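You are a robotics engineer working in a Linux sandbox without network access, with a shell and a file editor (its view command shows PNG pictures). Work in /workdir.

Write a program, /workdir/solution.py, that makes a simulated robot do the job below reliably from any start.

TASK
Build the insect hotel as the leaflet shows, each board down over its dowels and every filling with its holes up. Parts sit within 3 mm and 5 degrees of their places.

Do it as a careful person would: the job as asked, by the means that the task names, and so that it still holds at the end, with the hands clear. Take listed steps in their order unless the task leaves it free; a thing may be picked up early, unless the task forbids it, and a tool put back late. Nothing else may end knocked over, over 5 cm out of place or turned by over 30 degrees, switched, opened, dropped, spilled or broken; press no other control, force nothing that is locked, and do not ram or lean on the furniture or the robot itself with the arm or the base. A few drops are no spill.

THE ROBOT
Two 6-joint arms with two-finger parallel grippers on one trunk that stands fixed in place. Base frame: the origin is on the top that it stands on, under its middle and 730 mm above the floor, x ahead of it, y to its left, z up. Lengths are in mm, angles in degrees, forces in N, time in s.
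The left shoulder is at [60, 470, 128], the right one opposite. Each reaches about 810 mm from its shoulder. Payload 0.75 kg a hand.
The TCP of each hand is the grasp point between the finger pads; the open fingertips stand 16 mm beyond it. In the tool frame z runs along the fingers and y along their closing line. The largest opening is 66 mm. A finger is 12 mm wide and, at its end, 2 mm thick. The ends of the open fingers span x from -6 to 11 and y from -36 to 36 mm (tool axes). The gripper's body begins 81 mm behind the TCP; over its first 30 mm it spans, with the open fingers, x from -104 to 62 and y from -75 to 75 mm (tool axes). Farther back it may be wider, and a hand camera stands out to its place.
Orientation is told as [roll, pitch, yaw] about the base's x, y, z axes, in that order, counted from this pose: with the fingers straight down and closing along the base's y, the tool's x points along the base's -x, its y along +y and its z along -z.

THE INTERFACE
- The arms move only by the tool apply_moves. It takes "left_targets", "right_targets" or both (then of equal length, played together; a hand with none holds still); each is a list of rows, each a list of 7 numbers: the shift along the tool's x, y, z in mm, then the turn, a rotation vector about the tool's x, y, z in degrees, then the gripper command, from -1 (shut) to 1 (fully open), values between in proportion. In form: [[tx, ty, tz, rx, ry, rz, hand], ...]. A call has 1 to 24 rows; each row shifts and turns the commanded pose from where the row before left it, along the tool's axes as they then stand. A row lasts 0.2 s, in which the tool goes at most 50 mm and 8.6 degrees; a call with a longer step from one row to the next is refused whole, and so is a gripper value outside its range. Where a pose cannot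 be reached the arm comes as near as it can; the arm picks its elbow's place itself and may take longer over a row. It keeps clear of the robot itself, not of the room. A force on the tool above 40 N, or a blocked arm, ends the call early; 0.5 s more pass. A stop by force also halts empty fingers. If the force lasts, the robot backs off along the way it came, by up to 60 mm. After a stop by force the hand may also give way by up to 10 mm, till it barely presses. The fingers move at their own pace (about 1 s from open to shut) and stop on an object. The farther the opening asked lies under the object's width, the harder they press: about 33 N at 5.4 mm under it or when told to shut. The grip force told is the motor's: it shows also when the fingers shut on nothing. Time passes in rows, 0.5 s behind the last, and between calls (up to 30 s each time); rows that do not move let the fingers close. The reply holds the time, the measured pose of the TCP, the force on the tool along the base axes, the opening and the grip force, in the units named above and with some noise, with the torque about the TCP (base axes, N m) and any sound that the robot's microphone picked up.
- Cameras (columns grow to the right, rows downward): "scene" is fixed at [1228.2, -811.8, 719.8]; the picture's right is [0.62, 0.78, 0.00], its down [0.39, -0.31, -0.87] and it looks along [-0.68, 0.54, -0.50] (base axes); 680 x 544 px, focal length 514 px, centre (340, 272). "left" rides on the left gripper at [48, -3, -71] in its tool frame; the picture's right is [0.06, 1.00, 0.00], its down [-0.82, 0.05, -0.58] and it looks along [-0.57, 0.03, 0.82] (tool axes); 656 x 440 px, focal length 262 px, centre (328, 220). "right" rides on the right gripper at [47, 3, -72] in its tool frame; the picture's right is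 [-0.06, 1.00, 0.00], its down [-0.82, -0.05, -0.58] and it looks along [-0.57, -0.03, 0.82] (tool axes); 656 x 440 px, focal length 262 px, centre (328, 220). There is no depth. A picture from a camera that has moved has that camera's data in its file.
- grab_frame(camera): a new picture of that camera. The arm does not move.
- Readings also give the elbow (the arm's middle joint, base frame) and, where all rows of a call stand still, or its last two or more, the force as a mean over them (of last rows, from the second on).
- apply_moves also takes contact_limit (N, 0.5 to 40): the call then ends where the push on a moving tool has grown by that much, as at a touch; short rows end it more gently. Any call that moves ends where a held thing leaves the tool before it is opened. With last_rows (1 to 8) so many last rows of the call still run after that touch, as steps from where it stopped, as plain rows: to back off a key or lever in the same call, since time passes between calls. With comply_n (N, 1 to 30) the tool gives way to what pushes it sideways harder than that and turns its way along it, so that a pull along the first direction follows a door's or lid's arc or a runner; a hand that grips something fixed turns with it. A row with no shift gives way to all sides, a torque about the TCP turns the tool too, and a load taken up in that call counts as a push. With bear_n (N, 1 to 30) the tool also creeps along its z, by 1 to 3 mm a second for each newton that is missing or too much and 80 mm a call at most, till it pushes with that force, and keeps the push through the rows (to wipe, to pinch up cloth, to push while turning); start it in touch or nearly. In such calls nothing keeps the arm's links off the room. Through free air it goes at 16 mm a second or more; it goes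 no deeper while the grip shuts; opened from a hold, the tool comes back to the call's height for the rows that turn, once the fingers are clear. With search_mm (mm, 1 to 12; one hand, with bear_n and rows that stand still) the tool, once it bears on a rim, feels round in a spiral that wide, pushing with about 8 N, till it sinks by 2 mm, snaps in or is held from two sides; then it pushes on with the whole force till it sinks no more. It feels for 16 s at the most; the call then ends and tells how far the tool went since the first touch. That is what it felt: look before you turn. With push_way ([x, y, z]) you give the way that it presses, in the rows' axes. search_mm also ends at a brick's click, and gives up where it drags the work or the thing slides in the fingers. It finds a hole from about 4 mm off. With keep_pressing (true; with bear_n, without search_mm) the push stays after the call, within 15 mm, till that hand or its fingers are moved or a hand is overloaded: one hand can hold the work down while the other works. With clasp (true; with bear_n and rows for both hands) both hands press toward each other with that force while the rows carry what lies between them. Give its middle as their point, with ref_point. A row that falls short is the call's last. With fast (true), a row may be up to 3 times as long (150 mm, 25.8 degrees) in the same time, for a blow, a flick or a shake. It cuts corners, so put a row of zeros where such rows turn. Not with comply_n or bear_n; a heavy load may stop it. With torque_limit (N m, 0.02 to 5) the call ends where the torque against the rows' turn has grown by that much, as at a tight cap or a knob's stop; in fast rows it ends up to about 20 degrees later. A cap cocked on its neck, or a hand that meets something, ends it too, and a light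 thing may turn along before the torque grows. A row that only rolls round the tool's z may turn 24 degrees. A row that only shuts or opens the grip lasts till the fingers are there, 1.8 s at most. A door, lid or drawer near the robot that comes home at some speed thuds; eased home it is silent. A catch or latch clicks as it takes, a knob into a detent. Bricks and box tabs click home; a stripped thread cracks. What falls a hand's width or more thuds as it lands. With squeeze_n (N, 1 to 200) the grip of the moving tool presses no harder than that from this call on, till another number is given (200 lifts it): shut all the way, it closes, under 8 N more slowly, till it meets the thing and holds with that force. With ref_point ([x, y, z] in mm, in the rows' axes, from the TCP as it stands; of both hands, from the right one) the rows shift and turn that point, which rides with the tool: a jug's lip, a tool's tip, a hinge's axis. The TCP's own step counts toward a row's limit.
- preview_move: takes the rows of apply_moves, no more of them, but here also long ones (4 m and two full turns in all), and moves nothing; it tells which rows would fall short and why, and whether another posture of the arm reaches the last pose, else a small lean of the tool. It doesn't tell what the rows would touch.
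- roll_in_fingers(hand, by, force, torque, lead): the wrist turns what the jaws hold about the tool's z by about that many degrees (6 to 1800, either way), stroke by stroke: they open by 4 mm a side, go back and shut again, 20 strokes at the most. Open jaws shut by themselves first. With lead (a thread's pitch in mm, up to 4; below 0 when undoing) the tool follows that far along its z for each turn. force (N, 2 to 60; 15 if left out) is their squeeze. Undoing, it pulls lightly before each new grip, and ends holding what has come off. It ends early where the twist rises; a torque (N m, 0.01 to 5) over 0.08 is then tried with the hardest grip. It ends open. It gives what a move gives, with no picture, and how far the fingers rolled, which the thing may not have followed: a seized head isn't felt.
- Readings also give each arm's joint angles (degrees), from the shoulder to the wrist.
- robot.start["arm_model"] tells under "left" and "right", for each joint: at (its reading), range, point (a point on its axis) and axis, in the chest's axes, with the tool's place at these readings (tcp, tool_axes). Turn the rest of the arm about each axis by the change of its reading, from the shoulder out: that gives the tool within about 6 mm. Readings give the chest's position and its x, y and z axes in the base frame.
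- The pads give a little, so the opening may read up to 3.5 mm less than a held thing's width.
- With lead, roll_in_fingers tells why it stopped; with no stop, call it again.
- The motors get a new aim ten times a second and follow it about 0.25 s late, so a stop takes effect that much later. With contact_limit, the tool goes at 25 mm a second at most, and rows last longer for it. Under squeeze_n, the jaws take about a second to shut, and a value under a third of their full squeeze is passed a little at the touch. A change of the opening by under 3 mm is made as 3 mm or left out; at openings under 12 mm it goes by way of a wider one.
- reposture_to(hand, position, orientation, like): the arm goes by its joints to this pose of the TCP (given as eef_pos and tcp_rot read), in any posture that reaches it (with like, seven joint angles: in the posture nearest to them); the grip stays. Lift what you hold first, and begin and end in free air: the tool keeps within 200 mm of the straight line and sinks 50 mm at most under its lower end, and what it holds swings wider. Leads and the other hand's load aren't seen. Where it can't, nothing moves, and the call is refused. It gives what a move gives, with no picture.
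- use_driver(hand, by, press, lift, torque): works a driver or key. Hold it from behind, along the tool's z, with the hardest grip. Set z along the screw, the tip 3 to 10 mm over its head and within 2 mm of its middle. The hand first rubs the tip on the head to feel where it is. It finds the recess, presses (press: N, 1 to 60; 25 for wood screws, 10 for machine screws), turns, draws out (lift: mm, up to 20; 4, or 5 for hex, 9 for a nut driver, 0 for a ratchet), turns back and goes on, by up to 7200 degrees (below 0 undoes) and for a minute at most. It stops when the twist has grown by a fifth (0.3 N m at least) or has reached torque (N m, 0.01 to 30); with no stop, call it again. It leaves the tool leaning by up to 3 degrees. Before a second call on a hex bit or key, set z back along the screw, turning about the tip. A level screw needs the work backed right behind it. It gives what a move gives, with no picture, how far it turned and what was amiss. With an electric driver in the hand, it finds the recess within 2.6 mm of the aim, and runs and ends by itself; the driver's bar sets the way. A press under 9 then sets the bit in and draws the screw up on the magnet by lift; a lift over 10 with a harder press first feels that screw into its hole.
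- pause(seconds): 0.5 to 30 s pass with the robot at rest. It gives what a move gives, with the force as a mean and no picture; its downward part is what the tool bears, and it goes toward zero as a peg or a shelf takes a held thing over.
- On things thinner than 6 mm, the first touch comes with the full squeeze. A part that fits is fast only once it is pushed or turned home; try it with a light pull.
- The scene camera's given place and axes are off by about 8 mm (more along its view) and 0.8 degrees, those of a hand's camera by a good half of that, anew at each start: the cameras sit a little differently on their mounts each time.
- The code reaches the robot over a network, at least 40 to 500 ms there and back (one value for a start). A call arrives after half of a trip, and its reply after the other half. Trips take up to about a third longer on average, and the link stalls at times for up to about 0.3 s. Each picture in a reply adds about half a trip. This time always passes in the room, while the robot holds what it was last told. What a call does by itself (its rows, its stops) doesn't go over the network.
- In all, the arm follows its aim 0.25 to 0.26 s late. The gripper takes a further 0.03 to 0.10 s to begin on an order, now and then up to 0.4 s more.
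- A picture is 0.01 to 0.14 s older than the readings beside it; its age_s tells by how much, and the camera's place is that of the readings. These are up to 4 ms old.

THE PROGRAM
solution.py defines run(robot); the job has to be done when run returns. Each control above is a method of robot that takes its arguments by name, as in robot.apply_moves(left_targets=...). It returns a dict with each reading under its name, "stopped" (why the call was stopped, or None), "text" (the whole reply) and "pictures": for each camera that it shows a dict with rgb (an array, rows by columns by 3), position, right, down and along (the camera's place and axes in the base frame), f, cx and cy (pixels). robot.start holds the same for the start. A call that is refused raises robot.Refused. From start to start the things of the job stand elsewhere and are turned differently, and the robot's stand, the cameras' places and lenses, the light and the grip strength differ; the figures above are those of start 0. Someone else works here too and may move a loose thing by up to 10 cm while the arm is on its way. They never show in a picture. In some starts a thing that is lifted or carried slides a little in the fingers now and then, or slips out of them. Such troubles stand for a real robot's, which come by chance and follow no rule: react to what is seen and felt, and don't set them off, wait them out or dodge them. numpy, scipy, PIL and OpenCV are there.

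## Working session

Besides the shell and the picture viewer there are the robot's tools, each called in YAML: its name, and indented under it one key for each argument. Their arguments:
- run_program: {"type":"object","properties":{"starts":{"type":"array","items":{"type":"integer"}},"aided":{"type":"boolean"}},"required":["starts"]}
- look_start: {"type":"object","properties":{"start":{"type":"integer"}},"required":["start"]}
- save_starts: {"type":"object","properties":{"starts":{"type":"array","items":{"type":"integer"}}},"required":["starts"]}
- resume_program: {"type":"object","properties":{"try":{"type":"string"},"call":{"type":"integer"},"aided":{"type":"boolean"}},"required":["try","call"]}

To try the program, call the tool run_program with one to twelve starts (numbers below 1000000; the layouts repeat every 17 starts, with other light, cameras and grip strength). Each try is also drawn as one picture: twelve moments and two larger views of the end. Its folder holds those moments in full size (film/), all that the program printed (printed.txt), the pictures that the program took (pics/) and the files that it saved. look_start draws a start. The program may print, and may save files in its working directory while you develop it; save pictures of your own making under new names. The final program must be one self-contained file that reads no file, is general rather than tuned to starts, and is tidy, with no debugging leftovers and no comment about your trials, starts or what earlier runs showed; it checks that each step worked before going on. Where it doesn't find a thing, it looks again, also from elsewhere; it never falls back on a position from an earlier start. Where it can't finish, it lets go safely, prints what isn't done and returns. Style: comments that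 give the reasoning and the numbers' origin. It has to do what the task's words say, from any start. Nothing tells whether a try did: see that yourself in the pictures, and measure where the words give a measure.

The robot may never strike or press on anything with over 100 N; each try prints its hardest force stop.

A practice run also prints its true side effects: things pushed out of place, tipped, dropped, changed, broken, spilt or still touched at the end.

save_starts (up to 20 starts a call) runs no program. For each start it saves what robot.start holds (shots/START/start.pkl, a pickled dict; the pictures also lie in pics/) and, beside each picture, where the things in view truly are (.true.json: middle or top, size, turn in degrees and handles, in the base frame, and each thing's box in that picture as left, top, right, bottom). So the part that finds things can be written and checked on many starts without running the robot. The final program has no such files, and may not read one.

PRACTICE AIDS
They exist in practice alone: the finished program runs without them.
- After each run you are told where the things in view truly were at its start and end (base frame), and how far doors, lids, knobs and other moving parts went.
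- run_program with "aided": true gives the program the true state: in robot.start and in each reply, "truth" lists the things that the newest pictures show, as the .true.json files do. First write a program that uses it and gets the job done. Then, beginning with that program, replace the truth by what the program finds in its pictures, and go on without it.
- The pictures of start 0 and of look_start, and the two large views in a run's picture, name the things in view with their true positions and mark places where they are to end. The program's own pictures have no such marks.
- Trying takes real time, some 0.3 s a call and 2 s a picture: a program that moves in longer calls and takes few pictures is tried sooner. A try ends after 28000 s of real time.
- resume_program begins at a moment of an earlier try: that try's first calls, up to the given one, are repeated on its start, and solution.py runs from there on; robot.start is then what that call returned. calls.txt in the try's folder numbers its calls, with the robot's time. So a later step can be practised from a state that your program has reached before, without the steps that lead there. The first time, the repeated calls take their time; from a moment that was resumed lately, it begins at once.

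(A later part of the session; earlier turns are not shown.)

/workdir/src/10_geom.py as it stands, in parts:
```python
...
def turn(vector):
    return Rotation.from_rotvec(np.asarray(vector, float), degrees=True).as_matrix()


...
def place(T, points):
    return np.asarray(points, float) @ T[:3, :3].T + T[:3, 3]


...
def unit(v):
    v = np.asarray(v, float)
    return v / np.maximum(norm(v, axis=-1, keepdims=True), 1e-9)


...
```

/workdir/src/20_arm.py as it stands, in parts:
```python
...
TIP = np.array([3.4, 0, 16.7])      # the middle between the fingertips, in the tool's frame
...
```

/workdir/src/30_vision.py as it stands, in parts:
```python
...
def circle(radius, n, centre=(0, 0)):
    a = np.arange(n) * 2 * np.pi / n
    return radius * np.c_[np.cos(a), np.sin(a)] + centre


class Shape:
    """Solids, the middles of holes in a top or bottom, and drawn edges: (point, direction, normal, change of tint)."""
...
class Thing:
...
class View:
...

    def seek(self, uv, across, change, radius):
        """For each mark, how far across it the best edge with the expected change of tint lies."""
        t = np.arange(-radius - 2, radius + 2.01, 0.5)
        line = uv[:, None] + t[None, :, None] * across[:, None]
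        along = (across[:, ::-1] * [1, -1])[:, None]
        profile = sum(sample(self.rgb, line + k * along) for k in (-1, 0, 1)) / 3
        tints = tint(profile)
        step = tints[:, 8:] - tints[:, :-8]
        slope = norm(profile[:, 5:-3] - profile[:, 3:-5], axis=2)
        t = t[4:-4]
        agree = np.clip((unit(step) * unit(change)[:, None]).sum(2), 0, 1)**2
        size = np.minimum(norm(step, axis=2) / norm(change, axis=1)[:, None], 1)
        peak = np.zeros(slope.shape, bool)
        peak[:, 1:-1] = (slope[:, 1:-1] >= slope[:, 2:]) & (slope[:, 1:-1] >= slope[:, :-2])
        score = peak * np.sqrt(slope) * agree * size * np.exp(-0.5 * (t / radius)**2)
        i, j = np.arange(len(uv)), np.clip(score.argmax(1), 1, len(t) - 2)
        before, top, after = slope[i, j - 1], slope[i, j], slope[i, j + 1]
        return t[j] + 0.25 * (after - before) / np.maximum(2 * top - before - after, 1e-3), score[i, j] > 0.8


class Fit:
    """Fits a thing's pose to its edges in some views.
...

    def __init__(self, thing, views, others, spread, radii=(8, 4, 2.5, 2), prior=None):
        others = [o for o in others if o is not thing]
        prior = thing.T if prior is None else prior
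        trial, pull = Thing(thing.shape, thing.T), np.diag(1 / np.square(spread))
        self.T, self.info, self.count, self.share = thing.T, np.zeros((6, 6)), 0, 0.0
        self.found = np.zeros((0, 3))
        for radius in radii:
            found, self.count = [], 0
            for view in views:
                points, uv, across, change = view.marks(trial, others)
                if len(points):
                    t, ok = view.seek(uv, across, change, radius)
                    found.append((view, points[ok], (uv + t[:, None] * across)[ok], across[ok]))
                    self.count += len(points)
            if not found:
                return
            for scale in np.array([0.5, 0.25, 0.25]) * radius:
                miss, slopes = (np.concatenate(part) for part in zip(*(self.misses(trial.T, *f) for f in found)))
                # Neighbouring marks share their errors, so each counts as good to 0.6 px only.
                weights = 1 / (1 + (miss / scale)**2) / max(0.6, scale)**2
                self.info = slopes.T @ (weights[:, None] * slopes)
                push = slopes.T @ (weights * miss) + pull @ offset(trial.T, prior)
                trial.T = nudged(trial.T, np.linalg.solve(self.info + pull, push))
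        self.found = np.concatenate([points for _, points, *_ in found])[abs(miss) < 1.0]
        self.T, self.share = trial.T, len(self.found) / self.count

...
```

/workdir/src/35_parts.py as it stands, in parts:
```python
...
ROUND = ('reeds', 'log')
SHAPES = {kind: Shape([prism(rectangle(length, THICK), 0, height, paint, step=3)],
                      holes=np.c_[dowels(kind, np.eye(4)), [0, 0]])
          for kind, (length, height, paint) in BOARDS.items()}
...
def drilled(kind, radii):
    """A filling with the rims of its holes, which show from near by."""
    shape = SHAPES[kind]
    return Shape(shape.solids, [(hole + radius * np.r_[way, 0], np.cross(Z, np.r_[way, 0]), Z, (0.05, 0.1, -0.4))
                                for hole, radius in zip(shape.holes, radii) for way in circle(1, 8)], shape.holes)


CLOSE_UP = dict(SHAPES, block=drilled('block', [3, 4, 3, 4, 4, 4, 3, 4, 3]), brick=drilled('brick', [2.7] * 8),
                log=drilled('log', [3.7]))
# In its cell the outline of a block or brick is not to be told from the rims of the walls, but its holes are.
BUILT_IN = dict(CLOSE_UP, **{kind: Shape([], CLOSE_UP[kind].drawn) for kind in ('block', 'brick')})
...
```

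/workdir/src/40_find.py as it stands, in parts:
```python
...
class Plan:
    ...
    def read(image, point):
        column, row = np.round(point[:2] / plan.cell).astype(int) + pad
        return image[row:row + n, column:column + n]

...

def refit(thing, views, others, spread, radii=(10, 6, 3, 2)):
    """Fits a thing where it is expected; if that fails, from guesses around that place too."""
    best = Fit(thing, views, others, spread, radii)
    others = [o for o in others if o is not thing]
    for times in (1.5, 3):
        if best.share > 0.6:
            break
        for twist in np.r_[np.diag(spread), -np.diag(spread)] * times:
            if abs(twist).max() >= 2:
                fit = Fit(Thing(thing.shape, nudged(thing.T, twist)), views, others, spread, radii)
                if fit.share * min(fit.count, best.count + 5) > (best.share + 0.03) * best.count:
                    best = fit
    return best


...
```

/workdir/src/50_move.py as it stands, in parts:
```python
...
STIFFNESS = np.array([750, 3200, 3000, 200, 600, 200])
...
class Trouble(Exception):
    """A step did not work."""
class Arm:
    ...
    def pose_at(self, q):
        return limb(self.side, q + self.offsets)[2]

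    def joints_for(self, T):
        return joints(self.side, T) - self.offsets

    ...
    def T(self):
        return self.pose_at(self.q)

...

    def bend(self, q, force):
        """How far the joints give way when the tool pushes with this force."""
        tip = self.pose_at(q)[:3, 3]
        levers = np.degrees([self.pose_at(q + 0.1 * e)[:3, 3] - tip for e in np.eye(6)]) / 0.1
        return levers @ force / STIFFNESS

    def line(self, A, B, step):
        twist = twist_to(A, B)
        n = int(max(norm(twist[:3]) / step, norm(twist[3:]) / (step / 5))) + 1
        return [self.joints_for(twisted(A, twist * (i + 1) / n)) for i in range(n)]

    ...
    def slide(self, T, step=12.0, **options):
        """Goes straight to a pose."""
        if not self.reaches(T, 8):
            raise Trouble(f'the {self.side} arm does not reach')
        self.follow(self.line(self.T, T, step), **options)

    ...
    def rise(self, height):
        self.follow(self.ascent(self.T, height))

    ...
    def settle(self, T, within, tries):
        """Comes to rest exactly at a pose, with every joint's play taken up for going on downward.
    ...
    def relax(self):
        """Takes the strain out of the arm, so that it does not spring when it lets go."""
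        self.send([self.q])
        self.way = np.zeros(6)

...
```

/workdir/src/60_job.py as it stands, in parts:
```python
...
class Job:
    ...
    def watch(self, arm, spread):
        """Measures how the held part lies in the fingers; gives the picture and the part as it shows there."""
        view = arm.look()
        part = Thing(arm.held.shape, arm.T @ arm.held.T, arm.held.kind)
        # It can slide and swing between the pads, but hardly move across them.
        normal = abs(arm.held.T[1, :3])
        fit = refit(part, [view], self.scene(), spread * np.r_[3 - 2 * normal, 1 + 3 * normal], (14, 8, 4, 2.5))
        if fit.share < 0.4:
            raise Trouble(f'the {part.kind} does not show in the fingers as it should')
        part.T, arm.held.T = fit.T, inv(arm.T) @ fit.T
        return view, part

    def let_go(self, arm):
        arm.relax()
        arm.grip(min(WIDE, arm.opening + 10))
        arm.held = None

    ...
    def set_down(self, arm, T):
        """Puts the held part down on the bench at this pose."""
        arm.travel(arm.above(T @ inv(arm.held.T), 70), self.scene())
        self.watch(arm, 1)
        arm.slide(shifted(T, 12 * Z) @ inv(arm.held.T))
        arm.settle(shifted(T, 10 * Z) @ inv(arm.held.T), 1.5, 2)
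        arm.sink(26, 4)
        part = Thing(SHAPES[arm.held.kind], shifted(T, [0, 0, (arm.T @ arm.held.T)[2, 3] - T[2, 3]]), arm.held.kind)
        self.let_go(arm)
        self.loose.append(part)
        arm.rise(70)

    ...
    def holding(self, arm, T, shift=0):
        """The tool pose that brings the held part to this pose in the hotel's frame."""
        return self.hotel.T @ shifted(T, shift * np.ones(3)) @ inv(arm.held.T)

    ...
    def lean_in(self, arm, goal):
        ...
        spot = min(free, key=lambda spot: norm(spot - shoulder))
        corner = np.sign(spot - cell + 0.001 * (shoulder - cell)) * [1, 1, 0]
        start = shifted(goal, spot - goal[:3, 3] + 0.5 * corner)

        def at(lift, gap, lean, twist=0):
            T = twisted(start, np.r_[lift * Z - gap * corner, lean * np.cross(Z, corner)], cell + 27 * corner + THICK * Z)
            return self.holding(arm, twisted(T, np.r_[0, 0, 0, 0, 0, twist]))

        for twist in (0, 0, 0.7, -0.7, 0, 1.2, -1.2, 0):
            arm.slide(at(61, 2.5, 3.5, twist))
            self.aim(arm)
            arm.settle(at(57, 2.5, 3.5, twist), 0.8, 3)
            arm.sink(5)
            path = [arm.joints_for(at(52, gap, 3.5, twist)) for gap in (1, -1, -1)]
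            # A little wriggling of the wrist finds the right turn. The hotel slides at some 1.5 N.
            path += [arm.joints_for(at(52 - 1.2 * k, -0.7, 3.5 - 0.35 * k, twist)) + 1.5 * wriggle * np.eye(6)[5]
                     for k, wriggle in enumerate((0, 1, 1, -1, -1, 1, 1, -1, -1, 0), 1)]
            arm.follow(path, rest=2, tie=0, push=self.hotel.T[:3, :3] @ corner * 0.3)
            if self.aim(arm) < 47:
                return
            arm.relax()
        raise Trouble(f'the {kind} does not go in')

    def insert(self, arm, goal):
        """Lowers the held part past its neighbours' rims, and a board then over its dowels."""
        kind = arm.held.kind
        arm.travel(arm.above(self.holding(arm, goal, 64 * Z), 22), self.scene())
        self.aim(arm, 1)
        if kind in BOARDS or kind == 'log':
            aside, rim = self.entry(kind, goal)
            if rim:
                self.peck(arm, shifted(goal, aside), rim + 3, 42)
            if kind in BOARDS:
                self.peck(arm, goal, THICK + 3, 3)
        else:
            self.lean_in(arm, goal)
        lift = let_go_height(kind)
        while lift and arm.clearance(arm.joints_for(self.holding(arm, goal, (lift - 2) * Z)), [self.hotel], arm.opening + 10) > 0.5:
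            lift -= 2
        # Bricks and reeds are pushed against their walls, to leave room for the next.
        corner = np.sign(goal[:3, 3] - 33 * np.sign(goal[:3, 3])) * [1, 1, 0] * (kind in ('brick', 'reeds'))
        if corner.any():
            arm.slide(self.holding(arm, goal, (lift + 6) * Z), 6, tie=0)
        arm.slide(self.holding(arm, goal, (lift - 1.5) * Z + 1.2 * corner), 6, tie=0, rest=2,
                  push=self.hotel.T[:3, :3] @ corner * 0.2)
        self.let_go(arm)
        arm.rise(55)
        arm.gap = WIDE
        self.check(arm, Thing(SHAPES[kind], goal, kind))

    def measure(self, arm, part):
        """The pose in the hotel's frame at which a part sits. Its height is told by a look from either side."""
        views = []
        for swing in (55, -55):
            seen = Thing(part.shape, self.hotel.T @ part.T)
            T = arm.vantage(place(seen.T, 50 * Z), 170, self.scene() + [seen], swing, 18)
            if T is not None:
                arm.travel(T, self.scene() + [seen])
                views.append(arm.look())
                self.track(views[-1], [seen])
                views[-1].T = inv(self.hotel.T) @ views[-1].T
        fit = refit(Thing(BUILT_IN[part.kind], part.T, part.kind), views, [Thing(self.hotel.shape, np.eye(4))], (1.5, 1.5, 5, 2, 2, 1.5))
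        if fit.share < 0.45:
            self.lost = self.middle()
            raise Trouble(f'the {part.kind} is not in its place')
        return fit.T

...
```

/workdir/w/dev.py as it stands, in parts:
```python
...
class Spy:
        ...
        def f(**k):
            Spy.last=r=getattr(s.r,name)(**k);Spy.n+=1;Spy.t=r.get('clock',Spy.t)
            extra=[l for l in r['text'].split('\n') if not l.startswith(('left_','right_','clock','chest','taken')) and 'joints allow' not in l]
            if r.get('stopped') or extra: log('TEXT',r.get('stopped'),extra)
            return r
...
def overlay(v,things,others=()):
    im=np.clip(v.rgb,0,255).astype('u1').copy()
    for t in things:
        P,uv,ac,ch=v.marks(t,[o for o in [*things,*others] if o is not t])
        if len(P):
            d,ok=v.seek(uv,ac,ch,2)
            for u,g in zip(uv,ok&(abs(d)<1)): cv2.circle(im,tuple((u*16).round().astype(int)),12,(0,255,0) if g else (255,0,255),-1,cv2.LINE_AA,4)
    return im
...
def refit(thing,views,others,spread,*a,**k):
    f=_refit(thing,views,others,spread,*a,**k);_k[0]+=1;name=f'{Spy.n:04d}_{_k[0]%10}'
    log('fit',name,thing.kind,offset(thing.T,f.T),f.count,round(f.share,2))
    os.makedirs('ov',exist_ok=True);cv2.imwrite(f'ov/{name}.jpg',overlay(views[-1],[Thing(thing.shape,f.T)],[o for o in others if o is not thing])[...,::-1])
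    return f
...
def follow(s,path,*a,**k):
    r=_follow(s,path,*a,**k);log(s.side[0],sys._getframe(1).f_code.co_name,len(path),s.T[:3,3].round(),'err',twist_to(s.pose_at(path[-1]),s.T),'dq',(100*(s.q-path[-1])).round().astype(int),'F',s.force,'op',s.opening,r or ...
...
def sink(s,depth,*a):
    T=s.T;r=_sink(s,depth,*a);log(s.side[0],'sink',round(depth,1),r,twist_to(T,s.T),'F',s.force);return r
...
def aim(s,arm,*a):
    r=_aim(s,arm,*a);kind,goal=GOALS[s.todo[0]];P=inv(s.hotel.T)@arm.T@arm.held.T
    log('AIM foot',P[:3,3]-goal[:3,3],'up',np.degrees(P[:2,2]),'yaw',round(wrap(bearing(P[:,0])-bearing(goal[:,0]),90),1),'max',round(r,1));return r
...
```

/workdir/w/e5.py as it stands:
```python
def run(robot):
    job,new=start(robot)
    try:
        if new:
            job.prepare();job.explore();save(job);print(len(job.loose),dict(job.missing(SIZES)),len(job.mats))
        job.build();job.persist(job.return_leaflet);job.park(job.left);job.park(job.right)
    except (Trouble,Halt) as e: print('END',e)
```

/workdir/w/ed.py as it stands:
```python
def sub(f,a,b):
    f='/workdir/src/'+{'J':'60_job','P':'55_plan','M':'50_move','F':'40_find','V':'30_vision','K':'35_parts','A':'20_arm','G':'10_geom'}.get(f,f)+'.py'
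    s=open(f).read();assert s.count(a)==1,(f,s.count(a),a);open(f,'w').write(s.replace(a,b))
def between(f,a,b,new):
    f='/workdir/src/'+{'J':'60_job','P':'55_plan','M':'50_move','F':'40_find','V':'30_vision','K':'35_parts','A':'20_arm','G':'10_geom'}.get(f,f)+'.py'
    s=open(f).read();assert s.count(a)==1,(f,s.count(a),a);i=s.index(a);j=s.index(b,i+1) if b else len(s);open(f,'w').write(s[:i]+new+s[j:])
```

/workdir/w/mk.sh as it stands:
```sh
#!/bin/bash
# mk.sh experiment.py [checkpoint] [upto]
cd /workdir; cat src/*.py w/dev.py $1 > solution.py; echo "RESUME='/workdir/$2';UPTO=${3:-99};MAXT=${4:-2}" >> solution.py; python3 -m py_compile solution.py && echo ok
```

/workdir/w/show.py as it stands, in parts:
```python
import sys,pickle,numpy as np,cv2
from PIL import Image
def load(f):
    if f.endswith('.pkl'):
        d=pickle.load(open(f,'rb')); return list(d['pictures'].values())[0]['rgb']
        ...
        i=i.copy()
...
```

```bash
cd /workdir && grep "STEP\|TAKE\|AIM\|>>\|TEXT" runs/023_start1/log.txt | cut -c1-130 | head -90
```

```text
[561 0s] STEP clear_leaflet 9
[561 0s] STEP bring_hotel 9
[561 0s] STEP advance 9
[561 0s] TAKE block [535.4  83.    1.8] [ 0.  -0.2  1. ] grip 270 [ 0.  0. 40.] way [ 0.1 -0.4 -0.9] skew 0 fam 14
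[576 981s] AIM foot [-5.7  3.8 87.3] up [-0.4  0.5] yaw -0.7 max 87.7
[578 983s] AIM foot [ 0.9 -2.4 61.8] up [3.2 3.3] yaw -0.4 max 64.8
[584 995s] AIM foot [ 0.7  1.1 41.3] up [-0.4 -0.3] yaw -0.5 max 41.6
[592 1007s] >> RESULT block [ 0.9 -0.1 -0.1 -0.1 -1.6 -0.1] 0.37817277647508973
[592 1007s] STEP advance 10
[592 1007s] TAKE block [535.6 336.8   6.5] [0. 0. 1.] grip 80 [ 0.  0. 40.] way [ 0.3  0.  -0.9] skew 0 fam 8
[603 1028s] AIM foot [ 0.8 -4.8 75.8] up [-1.6  1.1] yaw 0.3 max 77.0
[605 1030s] AIM foot [-3.8 -4.7 64.8] up [3.5 3.6] yaw 0.5 max 68.0
[611 1042s] AIM foot [-0.1  3.6 43.3] up [-1.1 -1.1] yaw -0.2 max 44.3
[619 1058s] >> RESULT block [-1.3  1.1  0.   0.7  1.6 -0.3] 0.6330159401036113
[619 1058s] STEP advance 11
[619 1058s] TAKE brick [616.6 270.2   7.2] [0. 0. 1.] grip 260 [ 0.  0. 40.] way [ 0.5 -0.3 -0.8] skew 0 fam 14
[629 1076s] AIM foot [-2.  -7.5 78.1] up [-0.4  1.4] yaw -0.2 max 78.7
[631 1079s] AIM foot [-2.8 26.7 61.6] up [3.  3.8] yaw 0.1 max 63.8
[635 1086s] AIM foot [-1.6 31.  55.5] up [ 1.3 -0.8] yaw 0.0 max 56.3
[638 1089s] AIM foot [-2.4 24.9 65.7] up [3.6 3.2] yaw -0.2 max 68.1
[642 1097s] AIM foot [-1.3 29.  39.9] up [-0.7  0.2] yaw 0.7 max 40.3
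[651 1112s] >> RESULT brick [ 0.3 -0.2 -0.1 -0.1 -0.9 -0.6] 0.18254621993550302
[651 1112s] STEP advance 12
[651 1112s] TAKE brick [642.6 354.6   4.1] [-0. -0.  1.] grip 86 [ 0.  0. 40.] way [ 0.5  0.2 -0.8] skew 0 fam 14
[663 1136s] AIM foot [-1.7  3.9 76.7] up [-0.8  0.7] yaw -1.4 max 77.2
[665 1138s] AIM foot [-1.1 -6.  61.1] up [2.8 3.7] yaw 0.8 max 63.2
[671 1150s] AIM foot [-1.1  3.6 55.8] up [ 0.8 -0.3] yaw -0.3 max 56.3
[674 1153s] AIM foot [-2.  -3.5 63.8] up [3.6 3.6] yaw -0.3 max 66.3
[678 1161s] AIM foot [-1.4  1.9 39.3] up [-0.3  0.1] yaw 1.1 max 39.5
[687 1176s] >> RESULT brick [-1.  -0.2 -0.1  0.2  0.7 -0.2] 0.09967453645869995
[687 1176s] STEP advance 13
[687 1176s] TAKE reeds [541.9 165.3   6.2] [ 0. -0.  1.] grip 1881 [ 1.4 -0.8 40. ] way [ 0.4 -0.2 -0.9] skew 0 fam 5
[697 1193s] AIM foot [-1.9  1.  82.5] up [ 0.2 -0.4] yaw 44.9 max 82.6
[699 1196s] >> TROUBLE 13 the reeds does not show in the fingers as it should
[699 1196s] >> END 
```

```bash
cd /workdir; sed -n '/^\[687.*TAKE/,$p' runs/023_start1/log.txt | cut -c1-170; sed -n '/^\[631/,/^\[635/p' runs/023_start1/log.txt | cut -c1-170; python3 w/show.py 2 1 $(ls runs/023_start1/ov/069* | tail -5) runs/023_start1/ov/0687_*[0-9].jpg
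```

```text
[687 1176s] TAKE reeds [541.9 165.3   6.2] [ 0. -0.  1.] grip 1881 [ 1.4 -0.8 40. ] way [ 0.4 -0.2 -0.9] skew 0 fam 5
[688 1180s] l travel 10 [541. 166. 148.] err [ 0.5 -0.5  2.2 -0.8 -0.  -0.1] dq [ 25 -22   6 -86 -33  45] F [ 8.1 -6.   2. ] op 41.9 
[689 1180s] fit 0689_3 reeds [-1.5  0.5  0.3  0.3  1.7  0.3] 52 0.87
[690 1182s] l travel 2 [541. 168.  88.] err [-0.1  1.8 -5.8  0.4  0.2  0.2] dq [  5  34  46  35 -38 -29] F [-1.6  0.1  1.9] op 41.9 
[691 1182s] fit 0691_4 reeds [-0.2  0.1  1.1  0.1 -0.8 -0.3] 54 0.81
[692 1185s] l settle 4 [540. 165.  84.] err [-0.5 -1.   1.8 -0.  -0.1 -0.2] dq [-12 -16  -7   3  13   4] F [-0.5  0.5  1.3] op 41.9 
[693 1186s] l slide 3 [540. 167.  65.] err [-0.1  0.5  0.8  0.1  0.  -0.1] dq [ 2 -7 -7  7 25  7] F [ 0.7 -1.1  2.8] op 41.9 
[694 1188s] l grip 0 24.8
[695 1191s] l rise 7 [539. 167. 157.] err [-1.3  0.   3.8 -0.5  0.1  0.2] dq [  7 -44   3 -44  23  -9] F [-0.5  1.1 -3.7] op 24.8 
[696 1193s] l travel 6 [468.  -7. 149.] err [-1.7 -0.9 -3.8  0.9 -0.2 -0. ] dq [-42  44 -22  84  40 -34] F [-7.6  9.9 -4.6] op 24.8 
[697 1193s] fit 0697_5 reeds [ 0.3 -1.  -0.2 -1.3 -0.  -0. ] 44 0.82
[697 1193s] fit 0697_6 hotel [ 1.  -0.1 -0.5 -0.2  0.1  0.1] 482 0.82
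[697 1193s] AIM foot [-1.9  1.  82.5] up [ 0.2 -0.4] yaw 44.9 max 82.6
[698 1196s] l slide 4 [429.   4. 129.] err [-0.  -0.5  0.9 -0.3 -0.4 -0.5] dq [  2 -27  45  -8 -71  45] F [ 6.8 -8.9  1.1] op 24.8 
[699 1196s] fit 0699_7 reeds [-0.2  0.   0.1 -0.   0.2  0. ] 44 0.32
[699 1196s] >> TROUBLE 13 the reeds does not show in the fingers as it should
[699 1196s] >> END 
[631 1079s] fit 0631_7 brick [ 0.2 -0.2  0.1 -0.2 -0.   0.2] 128 0.71
[631 1079s] fit 0631_8 hotel [-0.3 -0.3  0.2  0.   0.4  0.2] 314 0.72
[631 1079s] AIM foot [-2.8 26.7 61.6] up [3.  3.8] yaw 0.1 max 63.8
[632 1081s] l settle 4 [413. -95. 124.] err [-0.7  0.1 -1.8  0.  -0.1  0. ] dq [ -9 -10  56  24 -50 -20] F [-0.7 -0.3  0.7] op 25.2 
[633 1082s] l sink 5 True [ 0.1 -0.5 -3.9 -0.2 -0.1 -0. ] F [ 3.  -2.9  1.9]
[634 1086s] l lean_in 13 [412. -97. 122.] err [-1.8 -2.1 15.  -1.5  0.1 -0.1] dq [   2 -103  -50 -106   36   23] F [-6.6 11.3  3.3] op 25.2 
[635 1086s] fit 0635_9 brick [ 0.2  0.1  0.   0.  -0.1 -0.1] 128 0.64
```

View /workdir/w/v.png

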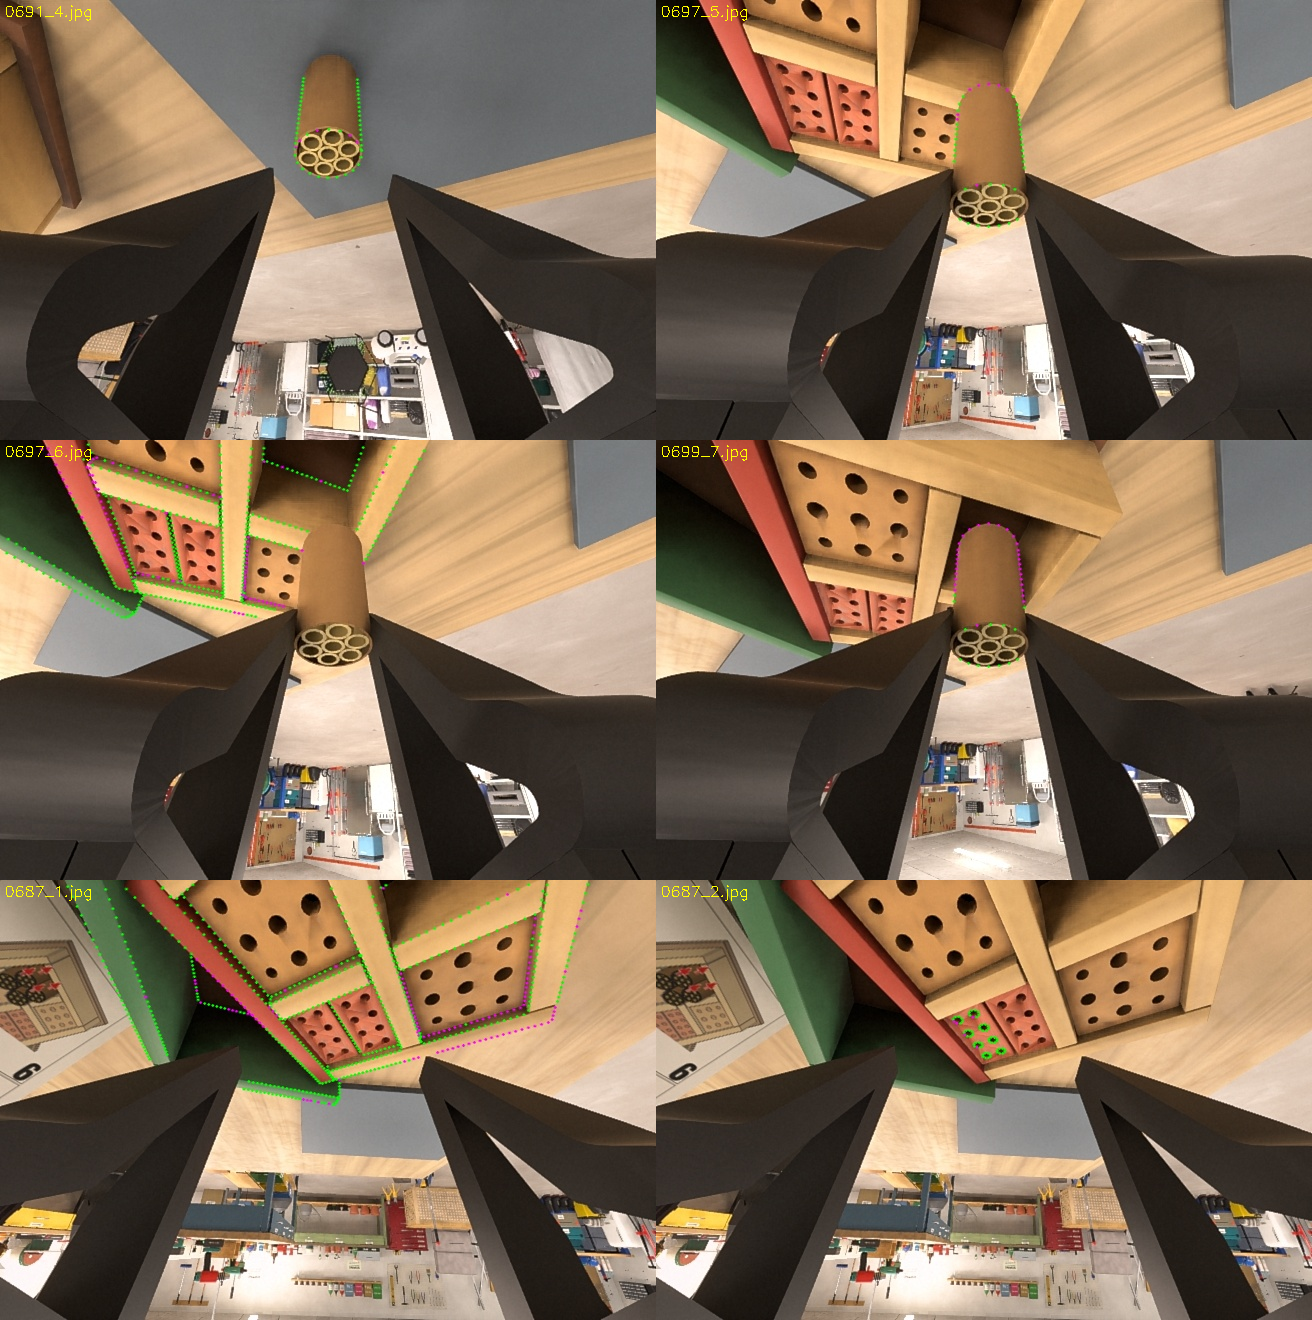

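```bash
cd /workdir && python3 - <<'E'
exec(open('w/ed.py').read())
sub('V',"def seek(self, uv, across, change, radius):","def seek(self, uv, across, change, radius, doubt=0.0):")
sub('V','''best edge with the expected change of tint lies."""''','''best edge with the expected change of tint lies.

        Where deep shade may upset the expectation, other edges count too, by the share doubt.
        """''')
sub('V',"agree = np.clip((unit(step) * unit(change)[:, None]).sum(2), 0, 1)**2","agree = np.maximum(np.clip((unit(step) * unit(change)[:, None]).sum(2), 0, 1)**2, doubt)")
sub('V',"radii=(8, 4, 2.5, 2), prior=None):","radii=(8, 4, 2.5, 2), prior=None, doubt=0.0):")
sub('V',"view.seek(uv, across, change, radius)","view.seek(uv, across, change, radius, doubt)")
sub('F',"def refit(thing, views, others, spread, radii=(10, 6, 3, 2)):","def refit(thing, views, others, spread, radii=(10, 6, 3, 2), doubt=0.0):")
sub('F',"best = Fit(thing, views, others, spread, radii)","best = Fit(thing, views, others, spread, radii, doubt=doubt)")
sub('F',"views, others, spread, radii)\n                if","views, others, spread, radii, doubt=doubt)\n                if")
sub('J',"1 + 3 * normal], (14, 8, 4, 2.5))","1 + 3 * normal], (14, 8, 4, 2.5), 0.4)")
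sub('J',"""        fit = refit(Thing(BUILT_IN[part.kind], part.T, part.kind), views, [Thing(self.hotel.shape, np.eye(4))], (1.5, 1.5, 5, 2, 2, 1.5))
""","""        fit = refit(Thing(BUILT_IN[part.kind], part.T, part.kind), views, [Thing(self.hotel.shape, np.eye(4))],
                    (1.5, 1.5, 5, 1, 1, 1.5), doubt=0.4 * (part.kind in ROUND))
""")
sub('K',"log=drilled('log', [3.7]))","reeds=drilled('reeds', [3]), log=drilled('log', [3.7]))")
sub('K',"for hole, radius in zip(shape.holes, radii) for way in circle(1, 8)], shape.holes)","for hole, radius in zip(holes, radii) for way in circle(1, 8)], shape.holes)")
sub('K',"    shape = SHAPES[kind]\n    return Shape(","    shape = SHAPES[kind]\n    holes = [50 * Z] if kind in ROUND else shape.holes\n    return Shape(")
between('M',"    def bend(self, q, force):","    def line(",'''    def levers(self, q):
        """How far each joint moves the fingertips, in mm a degree."""
        return np.array([place(self.pose_at(q + 0.1 * e), TIP) - place(self.pose_at(q), TIP) for e in np.eye(6)]) / 0.1

    def bend(self, q, force):
        """How far the joints give way when the tool pushes with this force."""
        return np.degrees(self.levers(q)) @ force / STIFFNESS

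    def veer(self, shift):
        """A joint step for a small shift sideways. It spares shoulder and elbow, whose play would lift the hand."""
        return np.linalg.pinv(self.levers(self.q)[:, :2].T * [1, 0, 0, 1, 1, 0]) @ shift[:2]

''')
between('J',"        for twist in (0, 0, 0.7","        raise Trouble(f'the {kind} does not go in')",'''        for twist in (0, 0, 0.7, -0.7, 0, 1.2, -1.2, 0):
            arm.slide(at(61, 3.5, twist))
            self.aim(arm)
            arm.settle(at(57, 3.5, twist), 0.8, 3)
            arm.sink(max((arm.T - at(51.5, 3.5))[2, 3], 1))
            way = self.hotel.T[:3, :3] @ corner
            lead = arm.q - arm.joints_for(at(52, 3.5, twist)) + arm.veer(3.2 * way)
            # A little wriggling of the wrist finds the right turn. The hotel would slide at some 1.5 N.
            path = [arm.joints_for(at(52 - 1.2 * k, 3.5 - 0.3 * k, twist)) + lead + 1.5 * wriggle * np.eye(6)[5]
                    for k, wriggle in zip((0, 0, 0, *range(1, 11)), (0, 0, 0, 0, 1, 1, -1, -1, 1, 1, -1, -1, 0))]
            arm.follow(path, rest=2, tie=0, push=0.3 * way)
            if self.aim(arm) < 47:
                return
            arm.relax()
''')
sub('J',"def at(lift, gap, lean, twist=0):","def at(lift, lean, twist=0):")
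sub('J',"lift * Z - gap * corner","lift * Z - 2.5 * corner")
between('J',"        if corner.any():","        self.let_go(arm)\n        arm.rise(55)",'''        if corner.any():
            arm.slide(self.holding(arm, goal, (lift + 12) * Z - corner), 6, tie=0)
        way = self.hotel.T[:3, :3] @ corner
        path = arm.line(arm.T, self.holding(arm, goal, (lift - 1.5) * Z), 6)
        arm.follow(path + arm.veer(1.5 * way), rest=2, tie=0, push=0.2 * way)
''')
s=open('w/dev.py').read().replace("d,ok=v.seek(uv,ac,ch,2)","d,ok=v.seek(uv,ac,ch,2,0.4*(t.kind in ROUND))").replace("[Thing(thing.shape,f.T)]","[Thing(thing.shape,f.T,thing.kind)]");open('w/dev.py','w').write(s)
E
w/mk.sh w/e5.py runs/023_start1/ck0687.pk 99 1
```

```text
ok
```

resume_program:
  try: "023_start1"
  call: 687

```text
start 1: the program ran to its end; ended at 1289 s after 62 calls; force stops 0; side effects: none; picture: runs/024_start1/film.png
truly, at the start (base frame, mm): hotel back board middle [515.0, -78.0, 12.0], turned 85.0 degrees; hotel side board middle [573.0, -426.0, 37.0], turned 88.0 degrees; hotel side board middle [405.0, -420.0, 37.0], turned 88.0 degrees; hotel cross board middle [489.0, -423.0, 37.0], turned 88.0 degrees; hotel cross board middle [657.0, -429.0, 37.0], turned 88.0 degrees; hotel divider middle [596.0, -294.0, 37.0], turned 88.0 degrees; hotel divider middle [486.0, -290.0, 37.0], turned 88.0 degrees; hotel ceiling board middle [531.0, -424.0, 37.0], turned 88.0 degrees; long roof board middle [447.0, -421.0, 41.0], turned 88.0 degrees; short roof board middle [615.0, -427.0, 41.0], turned 88.0 degrees; drilled nest block middle [538.0, 75.0, 31.0], turned 101.0 degrees; drilled nest block middle [542.0, 331.0, 34.0], turned 97.0 degrees; clay nest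 brick middle [646.0, 347.0, 34.0], turned -156.0 degrees; clay nest brick middle [623.0, 264.0, 34.0], turned 150.0 degrees; reed bundle middle [352.0, 261.0, 13.0], turned -83.0 degrees; reed bundle middle [546.0, 160.0, 34.0], turned -97.0 degrees
truly, at the end (base frame, mm): hotel back board middle [404.0, -76.0, 12.0], turned 121.0 degrees; hotel side board middle [415.0, 7.0, 40.0], turned 31.0 degrees; hotel side board middle [482.0, -106.0, 40.0], turned 31.0 degrees; hotel cross board middle [500.0, -19.0, 40.0], turned 121.0 degrees; hotel cross board middle [443.0, -53.0, 40.0], turned 121.0 degrees; hotel divider middle [414.0, -69.0, 40.0], turned 31.0 degrees; hotel divider middle [472.0, -36.0, 40.0], turned 31.0 degrees; hotel ceiling board middle [386.0, -87.0, 40.0], turned 121.0 degrees; long roof board middle [368.0, -145.0, 44.0], turned -14.0 degrees; short roof board middle [327.0, -68.0, 44.0], turned 76.0 degrees; drilled nest block middle [489.0, -65.0, 37.0], turned 121.0 degrees; drilled nest block middle [397.0, -41.0, 37.0], turned 31.0 degrees; clay nest brick middle [419.0, -104.0, 37.0], turned 121.0 degrees; clay nest brick middle [443.0, -92.0, 37.0], turned 121.0 degrees; reed bundle middle [352.0, 261.0, 13.0], turned -83.0 degrees; reed bundle middle [473.0, -13.0, 37.0], turned -112.0 degrees
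RESULT reeds [-0.8 -0.7 -0.4  0.2  0.3  0. ] -0.33026328897725676
RESULT reeds [ 0.4  0.8 -0.5  0.   0.5 -0.1] -0.4138648409399224
TROUBLE 15 the reeds needs another grip
END
```

```bash
cd /workdir && grep "STEP\|TAKE\|AIM\|>>\|TEXT" runs/024_start1/log.txt | cut -c1-130 | head -70
```

```text
[687 0s] STEP advance 13
[687 0s] TAKE reeds [541.9 165.3   6.2] [ 0. -0.  1.] grip 1881 [ 1.4 -0.8 40. ] way [ 0.4 -0.2 -0.9] skew 0 fam 5
[697 1193s] AIM foot [-2.8 -1.4 81.7] up [0.4 0.6] yaw -44.9 max 81.9
[699 1196s] AIM foot [24.6 24.7 62.3] up [4.2 3.8] yaw 44.9 max 63.6
[706 1209s] AIM foot [29.2 29.2 39.7] up [-1.5 -0.7] yaw 44.1 max 40.1
[715 1227s] >> RESULT reeds [-0.8 -0.7 -0.4  0.2  0.3  0. ] -0.33026328897725676
[715 1227s] STEP advance 14
[715 1227s] TAKE reeds [335.4 198.1  -2.1] [ 0. -0.  1.] grip 1717 [ 0.8 -1.4 40. ] way [ 0.2 -0.4 -0.9] skew 0 fam 5
[726 1247s] AIM foot [-1.6  2.7 73.8] up [-0.3 -1. ] yaw -29.4 max 74.1
[728 1250s] AIM foot [23.5 -2.5 63.8] up [4.6 3.4] yaw -29.9 max 65.1
[735 1263s] AIM foot [27.6  1.7 41.5] up [-2.1 -0.3] yaw -30.2 max 42.0
[744 1278s] >> RESULT reeds [ 0.4  0.8 -0.5  0.   0.5 -0.1] -0.4138648409399224
[744 1278s] STEP advance 15
[744 1278s] TAKE reeds [392.4 362.6  13.6] [-0.  1.  0.] grip 1557 [-0. -3. 40.] way [ 0.  -0.7 -0.7] skew 0 fam 9
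[749 1289s] >> TROUBLE 15 the reeds needs another grip
[749 1289s] >> END 
```

```bash
cd /workdir; ls; wc -l src/*.py; tail -40 runs/024_start1/log.txt
```

```text
__pycache__
pics
runs
shots
solution.py
src
src_v1
start0
w
    91 src/10_geom.py
    54 src/20_arm.py
   248 src/30_vision.py
   147 src/35_parts.py
   330 src/40_find.py
   267 src/50_move.py
   223 src/55_plan.py
   652 src/60_job.py
  2012 total
[720 1236s] l settle 4 [336. 198.  74.] err [-0.6  0.3  1.2  0.4 -0.4  0.2] dq [ -40  -30    7  128    0 -144] F [ 1.7 -0.3  2. ] op 41.8 
[721 1238s] l slide 3 [339. 198.  54.] err [ 2.9  0.5 -0.8 -0.   0.3  0.3] dq [ 45  45 -45 -39  24  36] F [-0.3 -1.4  3.4] op 41.8 
[722 1240s] l settle 4 [338. 198.  54.] err [ 1.4  0.5 -0.9 -0.   0.1 -0.1] dq [ 30  25 -13 -43   1  72] F [-0.3 -0.6  2.2] op 41.8 
[723 1242s] l grip 0 24.8
[724 1244s] l rise 7 [339. 201. 151.] err [ 1.2  1.3  7.7 -0.2 -0.5  0.1] dq [ 19 -76 -60  31  82 -12] F [-0.5 -0.4 -3.4] op 24.8 
[725 1247s] l travel 9 [444. -22. 140.] err [ -2.   -1.5 -12.9   1.3   0.7  -0.1] dq [-36 132 -33  45  45 -34] F [-6.3  7.4 -0.7] op 24.8 
[726 1247s] fit 0726_4 reeds [-0.2 -0.5  0.6 -1.3  0.2  0.6] 50 0.86
[726 1247s] fit 0726_5 hotel [ 1.4 -0.6 -0.3 -0.3 -0.1  0. ] 531 0.73
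[726 1247s] AIM foot [-1.6  2.7 73.8] up [-0.3 -1. ] yaw -29.4 max 74.1
[727 1250s] l slide 3 [430.   3. 129.] err [ 0.4 -0.4  1.2 -0.6 -0.4 -0.1] dq [  4 -36  58 -15 -92  16] F [ 6.1 -7.1  1.4] op 24.8 
[728 1250s] fit 0728_6 reeds [-0.1  0.1  0.3 -0.2 -0.1  0.1] 46 0.8
[728 1250s] fit 0728_7 hotel [-0.   0.3  0.7 -0.  -0.   0.1] 558 0.72
[728 1250s] AIM foot [23.5 -2.5 63.8] up [4.6 3.4] yaw -29.9 max 65.1
[729 1252s] l settle 4 [430.   4. 121.] err [-0.1  1.1 -3.6  0.3 -0.   0.2] dq [ -4   7  52  34 -37 -35] F [-3.4  4.1 -0.1] op 24.8 
[730 1254s] l settle 4 [428.   2. 126.] err [-1.5 -1.2  1.3 -0.3  0.1 -0.3] dq [ -9 -14   3 -38  -4  31] F [ 0.6 -0.7  2.9] op 24.8 
[731 1256s] l settle 4 [431.   2. 126.] err [ 0.8 -1.3  1.1 -0.  -0.1  0.3] dq [ -9  24 -60  28  28 -45] F [ 0.4 -0.7  3.4] op 24.8 
[733 1259s] l sink 6.6 True [-0.2  0.1 -6.3  0.1  0.1 -0. ] F [ 1.4 -0.2  2.1]
[734 1263s] l lean_in 13 [430.   2. 108.] err [ 0.3 -0.3  2.9  0.   0.7 -0.3] dq [  24   34 -127  -80  145   64] F [-6.5  7.7 -1.7] op 24.8 
[735 1263s] fit 0735_8 reeds [-0.2  0.  -0.7  0.8  0.5  0. ] 27 0.81
[735 1263s] fit 0735_9 hotel [-0.5  0.1 -0.2 -0.   0.2 -0. ] 504 0.66
[735 1263s] AIM foot [27.6  1.7 41.5] up [-2.1 -0.3] yaw -30.2 max 42.0
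[736 1265s] l slide 5 [446. -20. 102.] err [ 0.4 -1.1  3.1 -0.1 -0.1 -0.3] dq [ -1  11 -77  -5  55  25] F [-6.8  8.1 -0.9] op 24.8 
[737 1267s] l insert 3 [446. -24.  87.] err [ 0.7 -1.6  1.5 -0.1  0.3 -0.1] dq [   5   44 -111  -33   76   13] F [2.6 0.9 2. ] op 24.8 
[739 1269s] l grip 34.8 34.7
[740 1271s] l rise 4 [445. -26. 151.] err [ 0.6 -0.7  2.3  0.3  0.3 -0.2] dq [   5   82 -205  -12  165   19] F [-7.1  9.3 -2.4] op 34.7 
[741 1274s] l travel 7 [406.  -7. 143.] err [-2.7  2.3 -0.6  0.6  0.   0.2] dq [-24 -50  98  43  14 -41] F [ 3.5 -4.   0.7] op 65.9 
[742 1274s] fit 0742_0 hotel [ 0.8  0.1 -0.  -0.1 -0.3  0.1] 814 0.68
[743 1278s] l travel 15 [465.  25. 137.] err [ 3.  -2.2  0.5 -1.4  0.3 -0.3] dq [  43   85 -126 -136    7   65] F [-10.1   6.6  -3.7] op 65.9 
[744 1278s] fit 0744_1 hotel [-1.6  0.  -0.6  0.4  0.2 -0.2] 915 0.8
[744 1278s] fit 0744_2 reeds [ 0.4  0.8 -0.5  0.   0.5 -0.1] 72 0.83
[744 1278s] >> RESULT reeds [ 0.4  0.8 -0.5  0.   0.5 -0.1] -0.4138648409399224
[744 1278s] CHECKPOINT 744
[744 1278s] STEP advance 15
[744 1278s] TAKE reeds [392.4 362.6  13.6] [-0.  1.  0.] grip 1557 [-0. -3. 40.] way [ 0.  -0.7 -0.7] skew 0 fam 9
[746 1287s] l travel 27 [391. 415. 112.] err [-0.9 -1.7  2.5 -1.3 -0.7  0.9] dq [  45  -58  100 -168  -17   91] F [ 4.5  1.8 -0.9] op 42.5 
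[747 1287s] fit 0747_3 reeds [ 1.5 -1.5 -1.   0.7 -0.2  0.2] 61 0.84
[748 1289s] l travel 2 [390. 415.  50.] err [-0.7 -1.  -4.  -0.3  0.6 -0.8] dq [-16 101 -36  19  36  39] F [0.8 1.2 2.4] op 42.5 
[749 1289s] fit 0749_4 reeds [ 0.3 -0.3 -0.5  0.3  0.   0.4] 62 0.81
[749 1289s] >> TROUBLE 15 the reeds needs another grip
[749 1289s] >> END 
```

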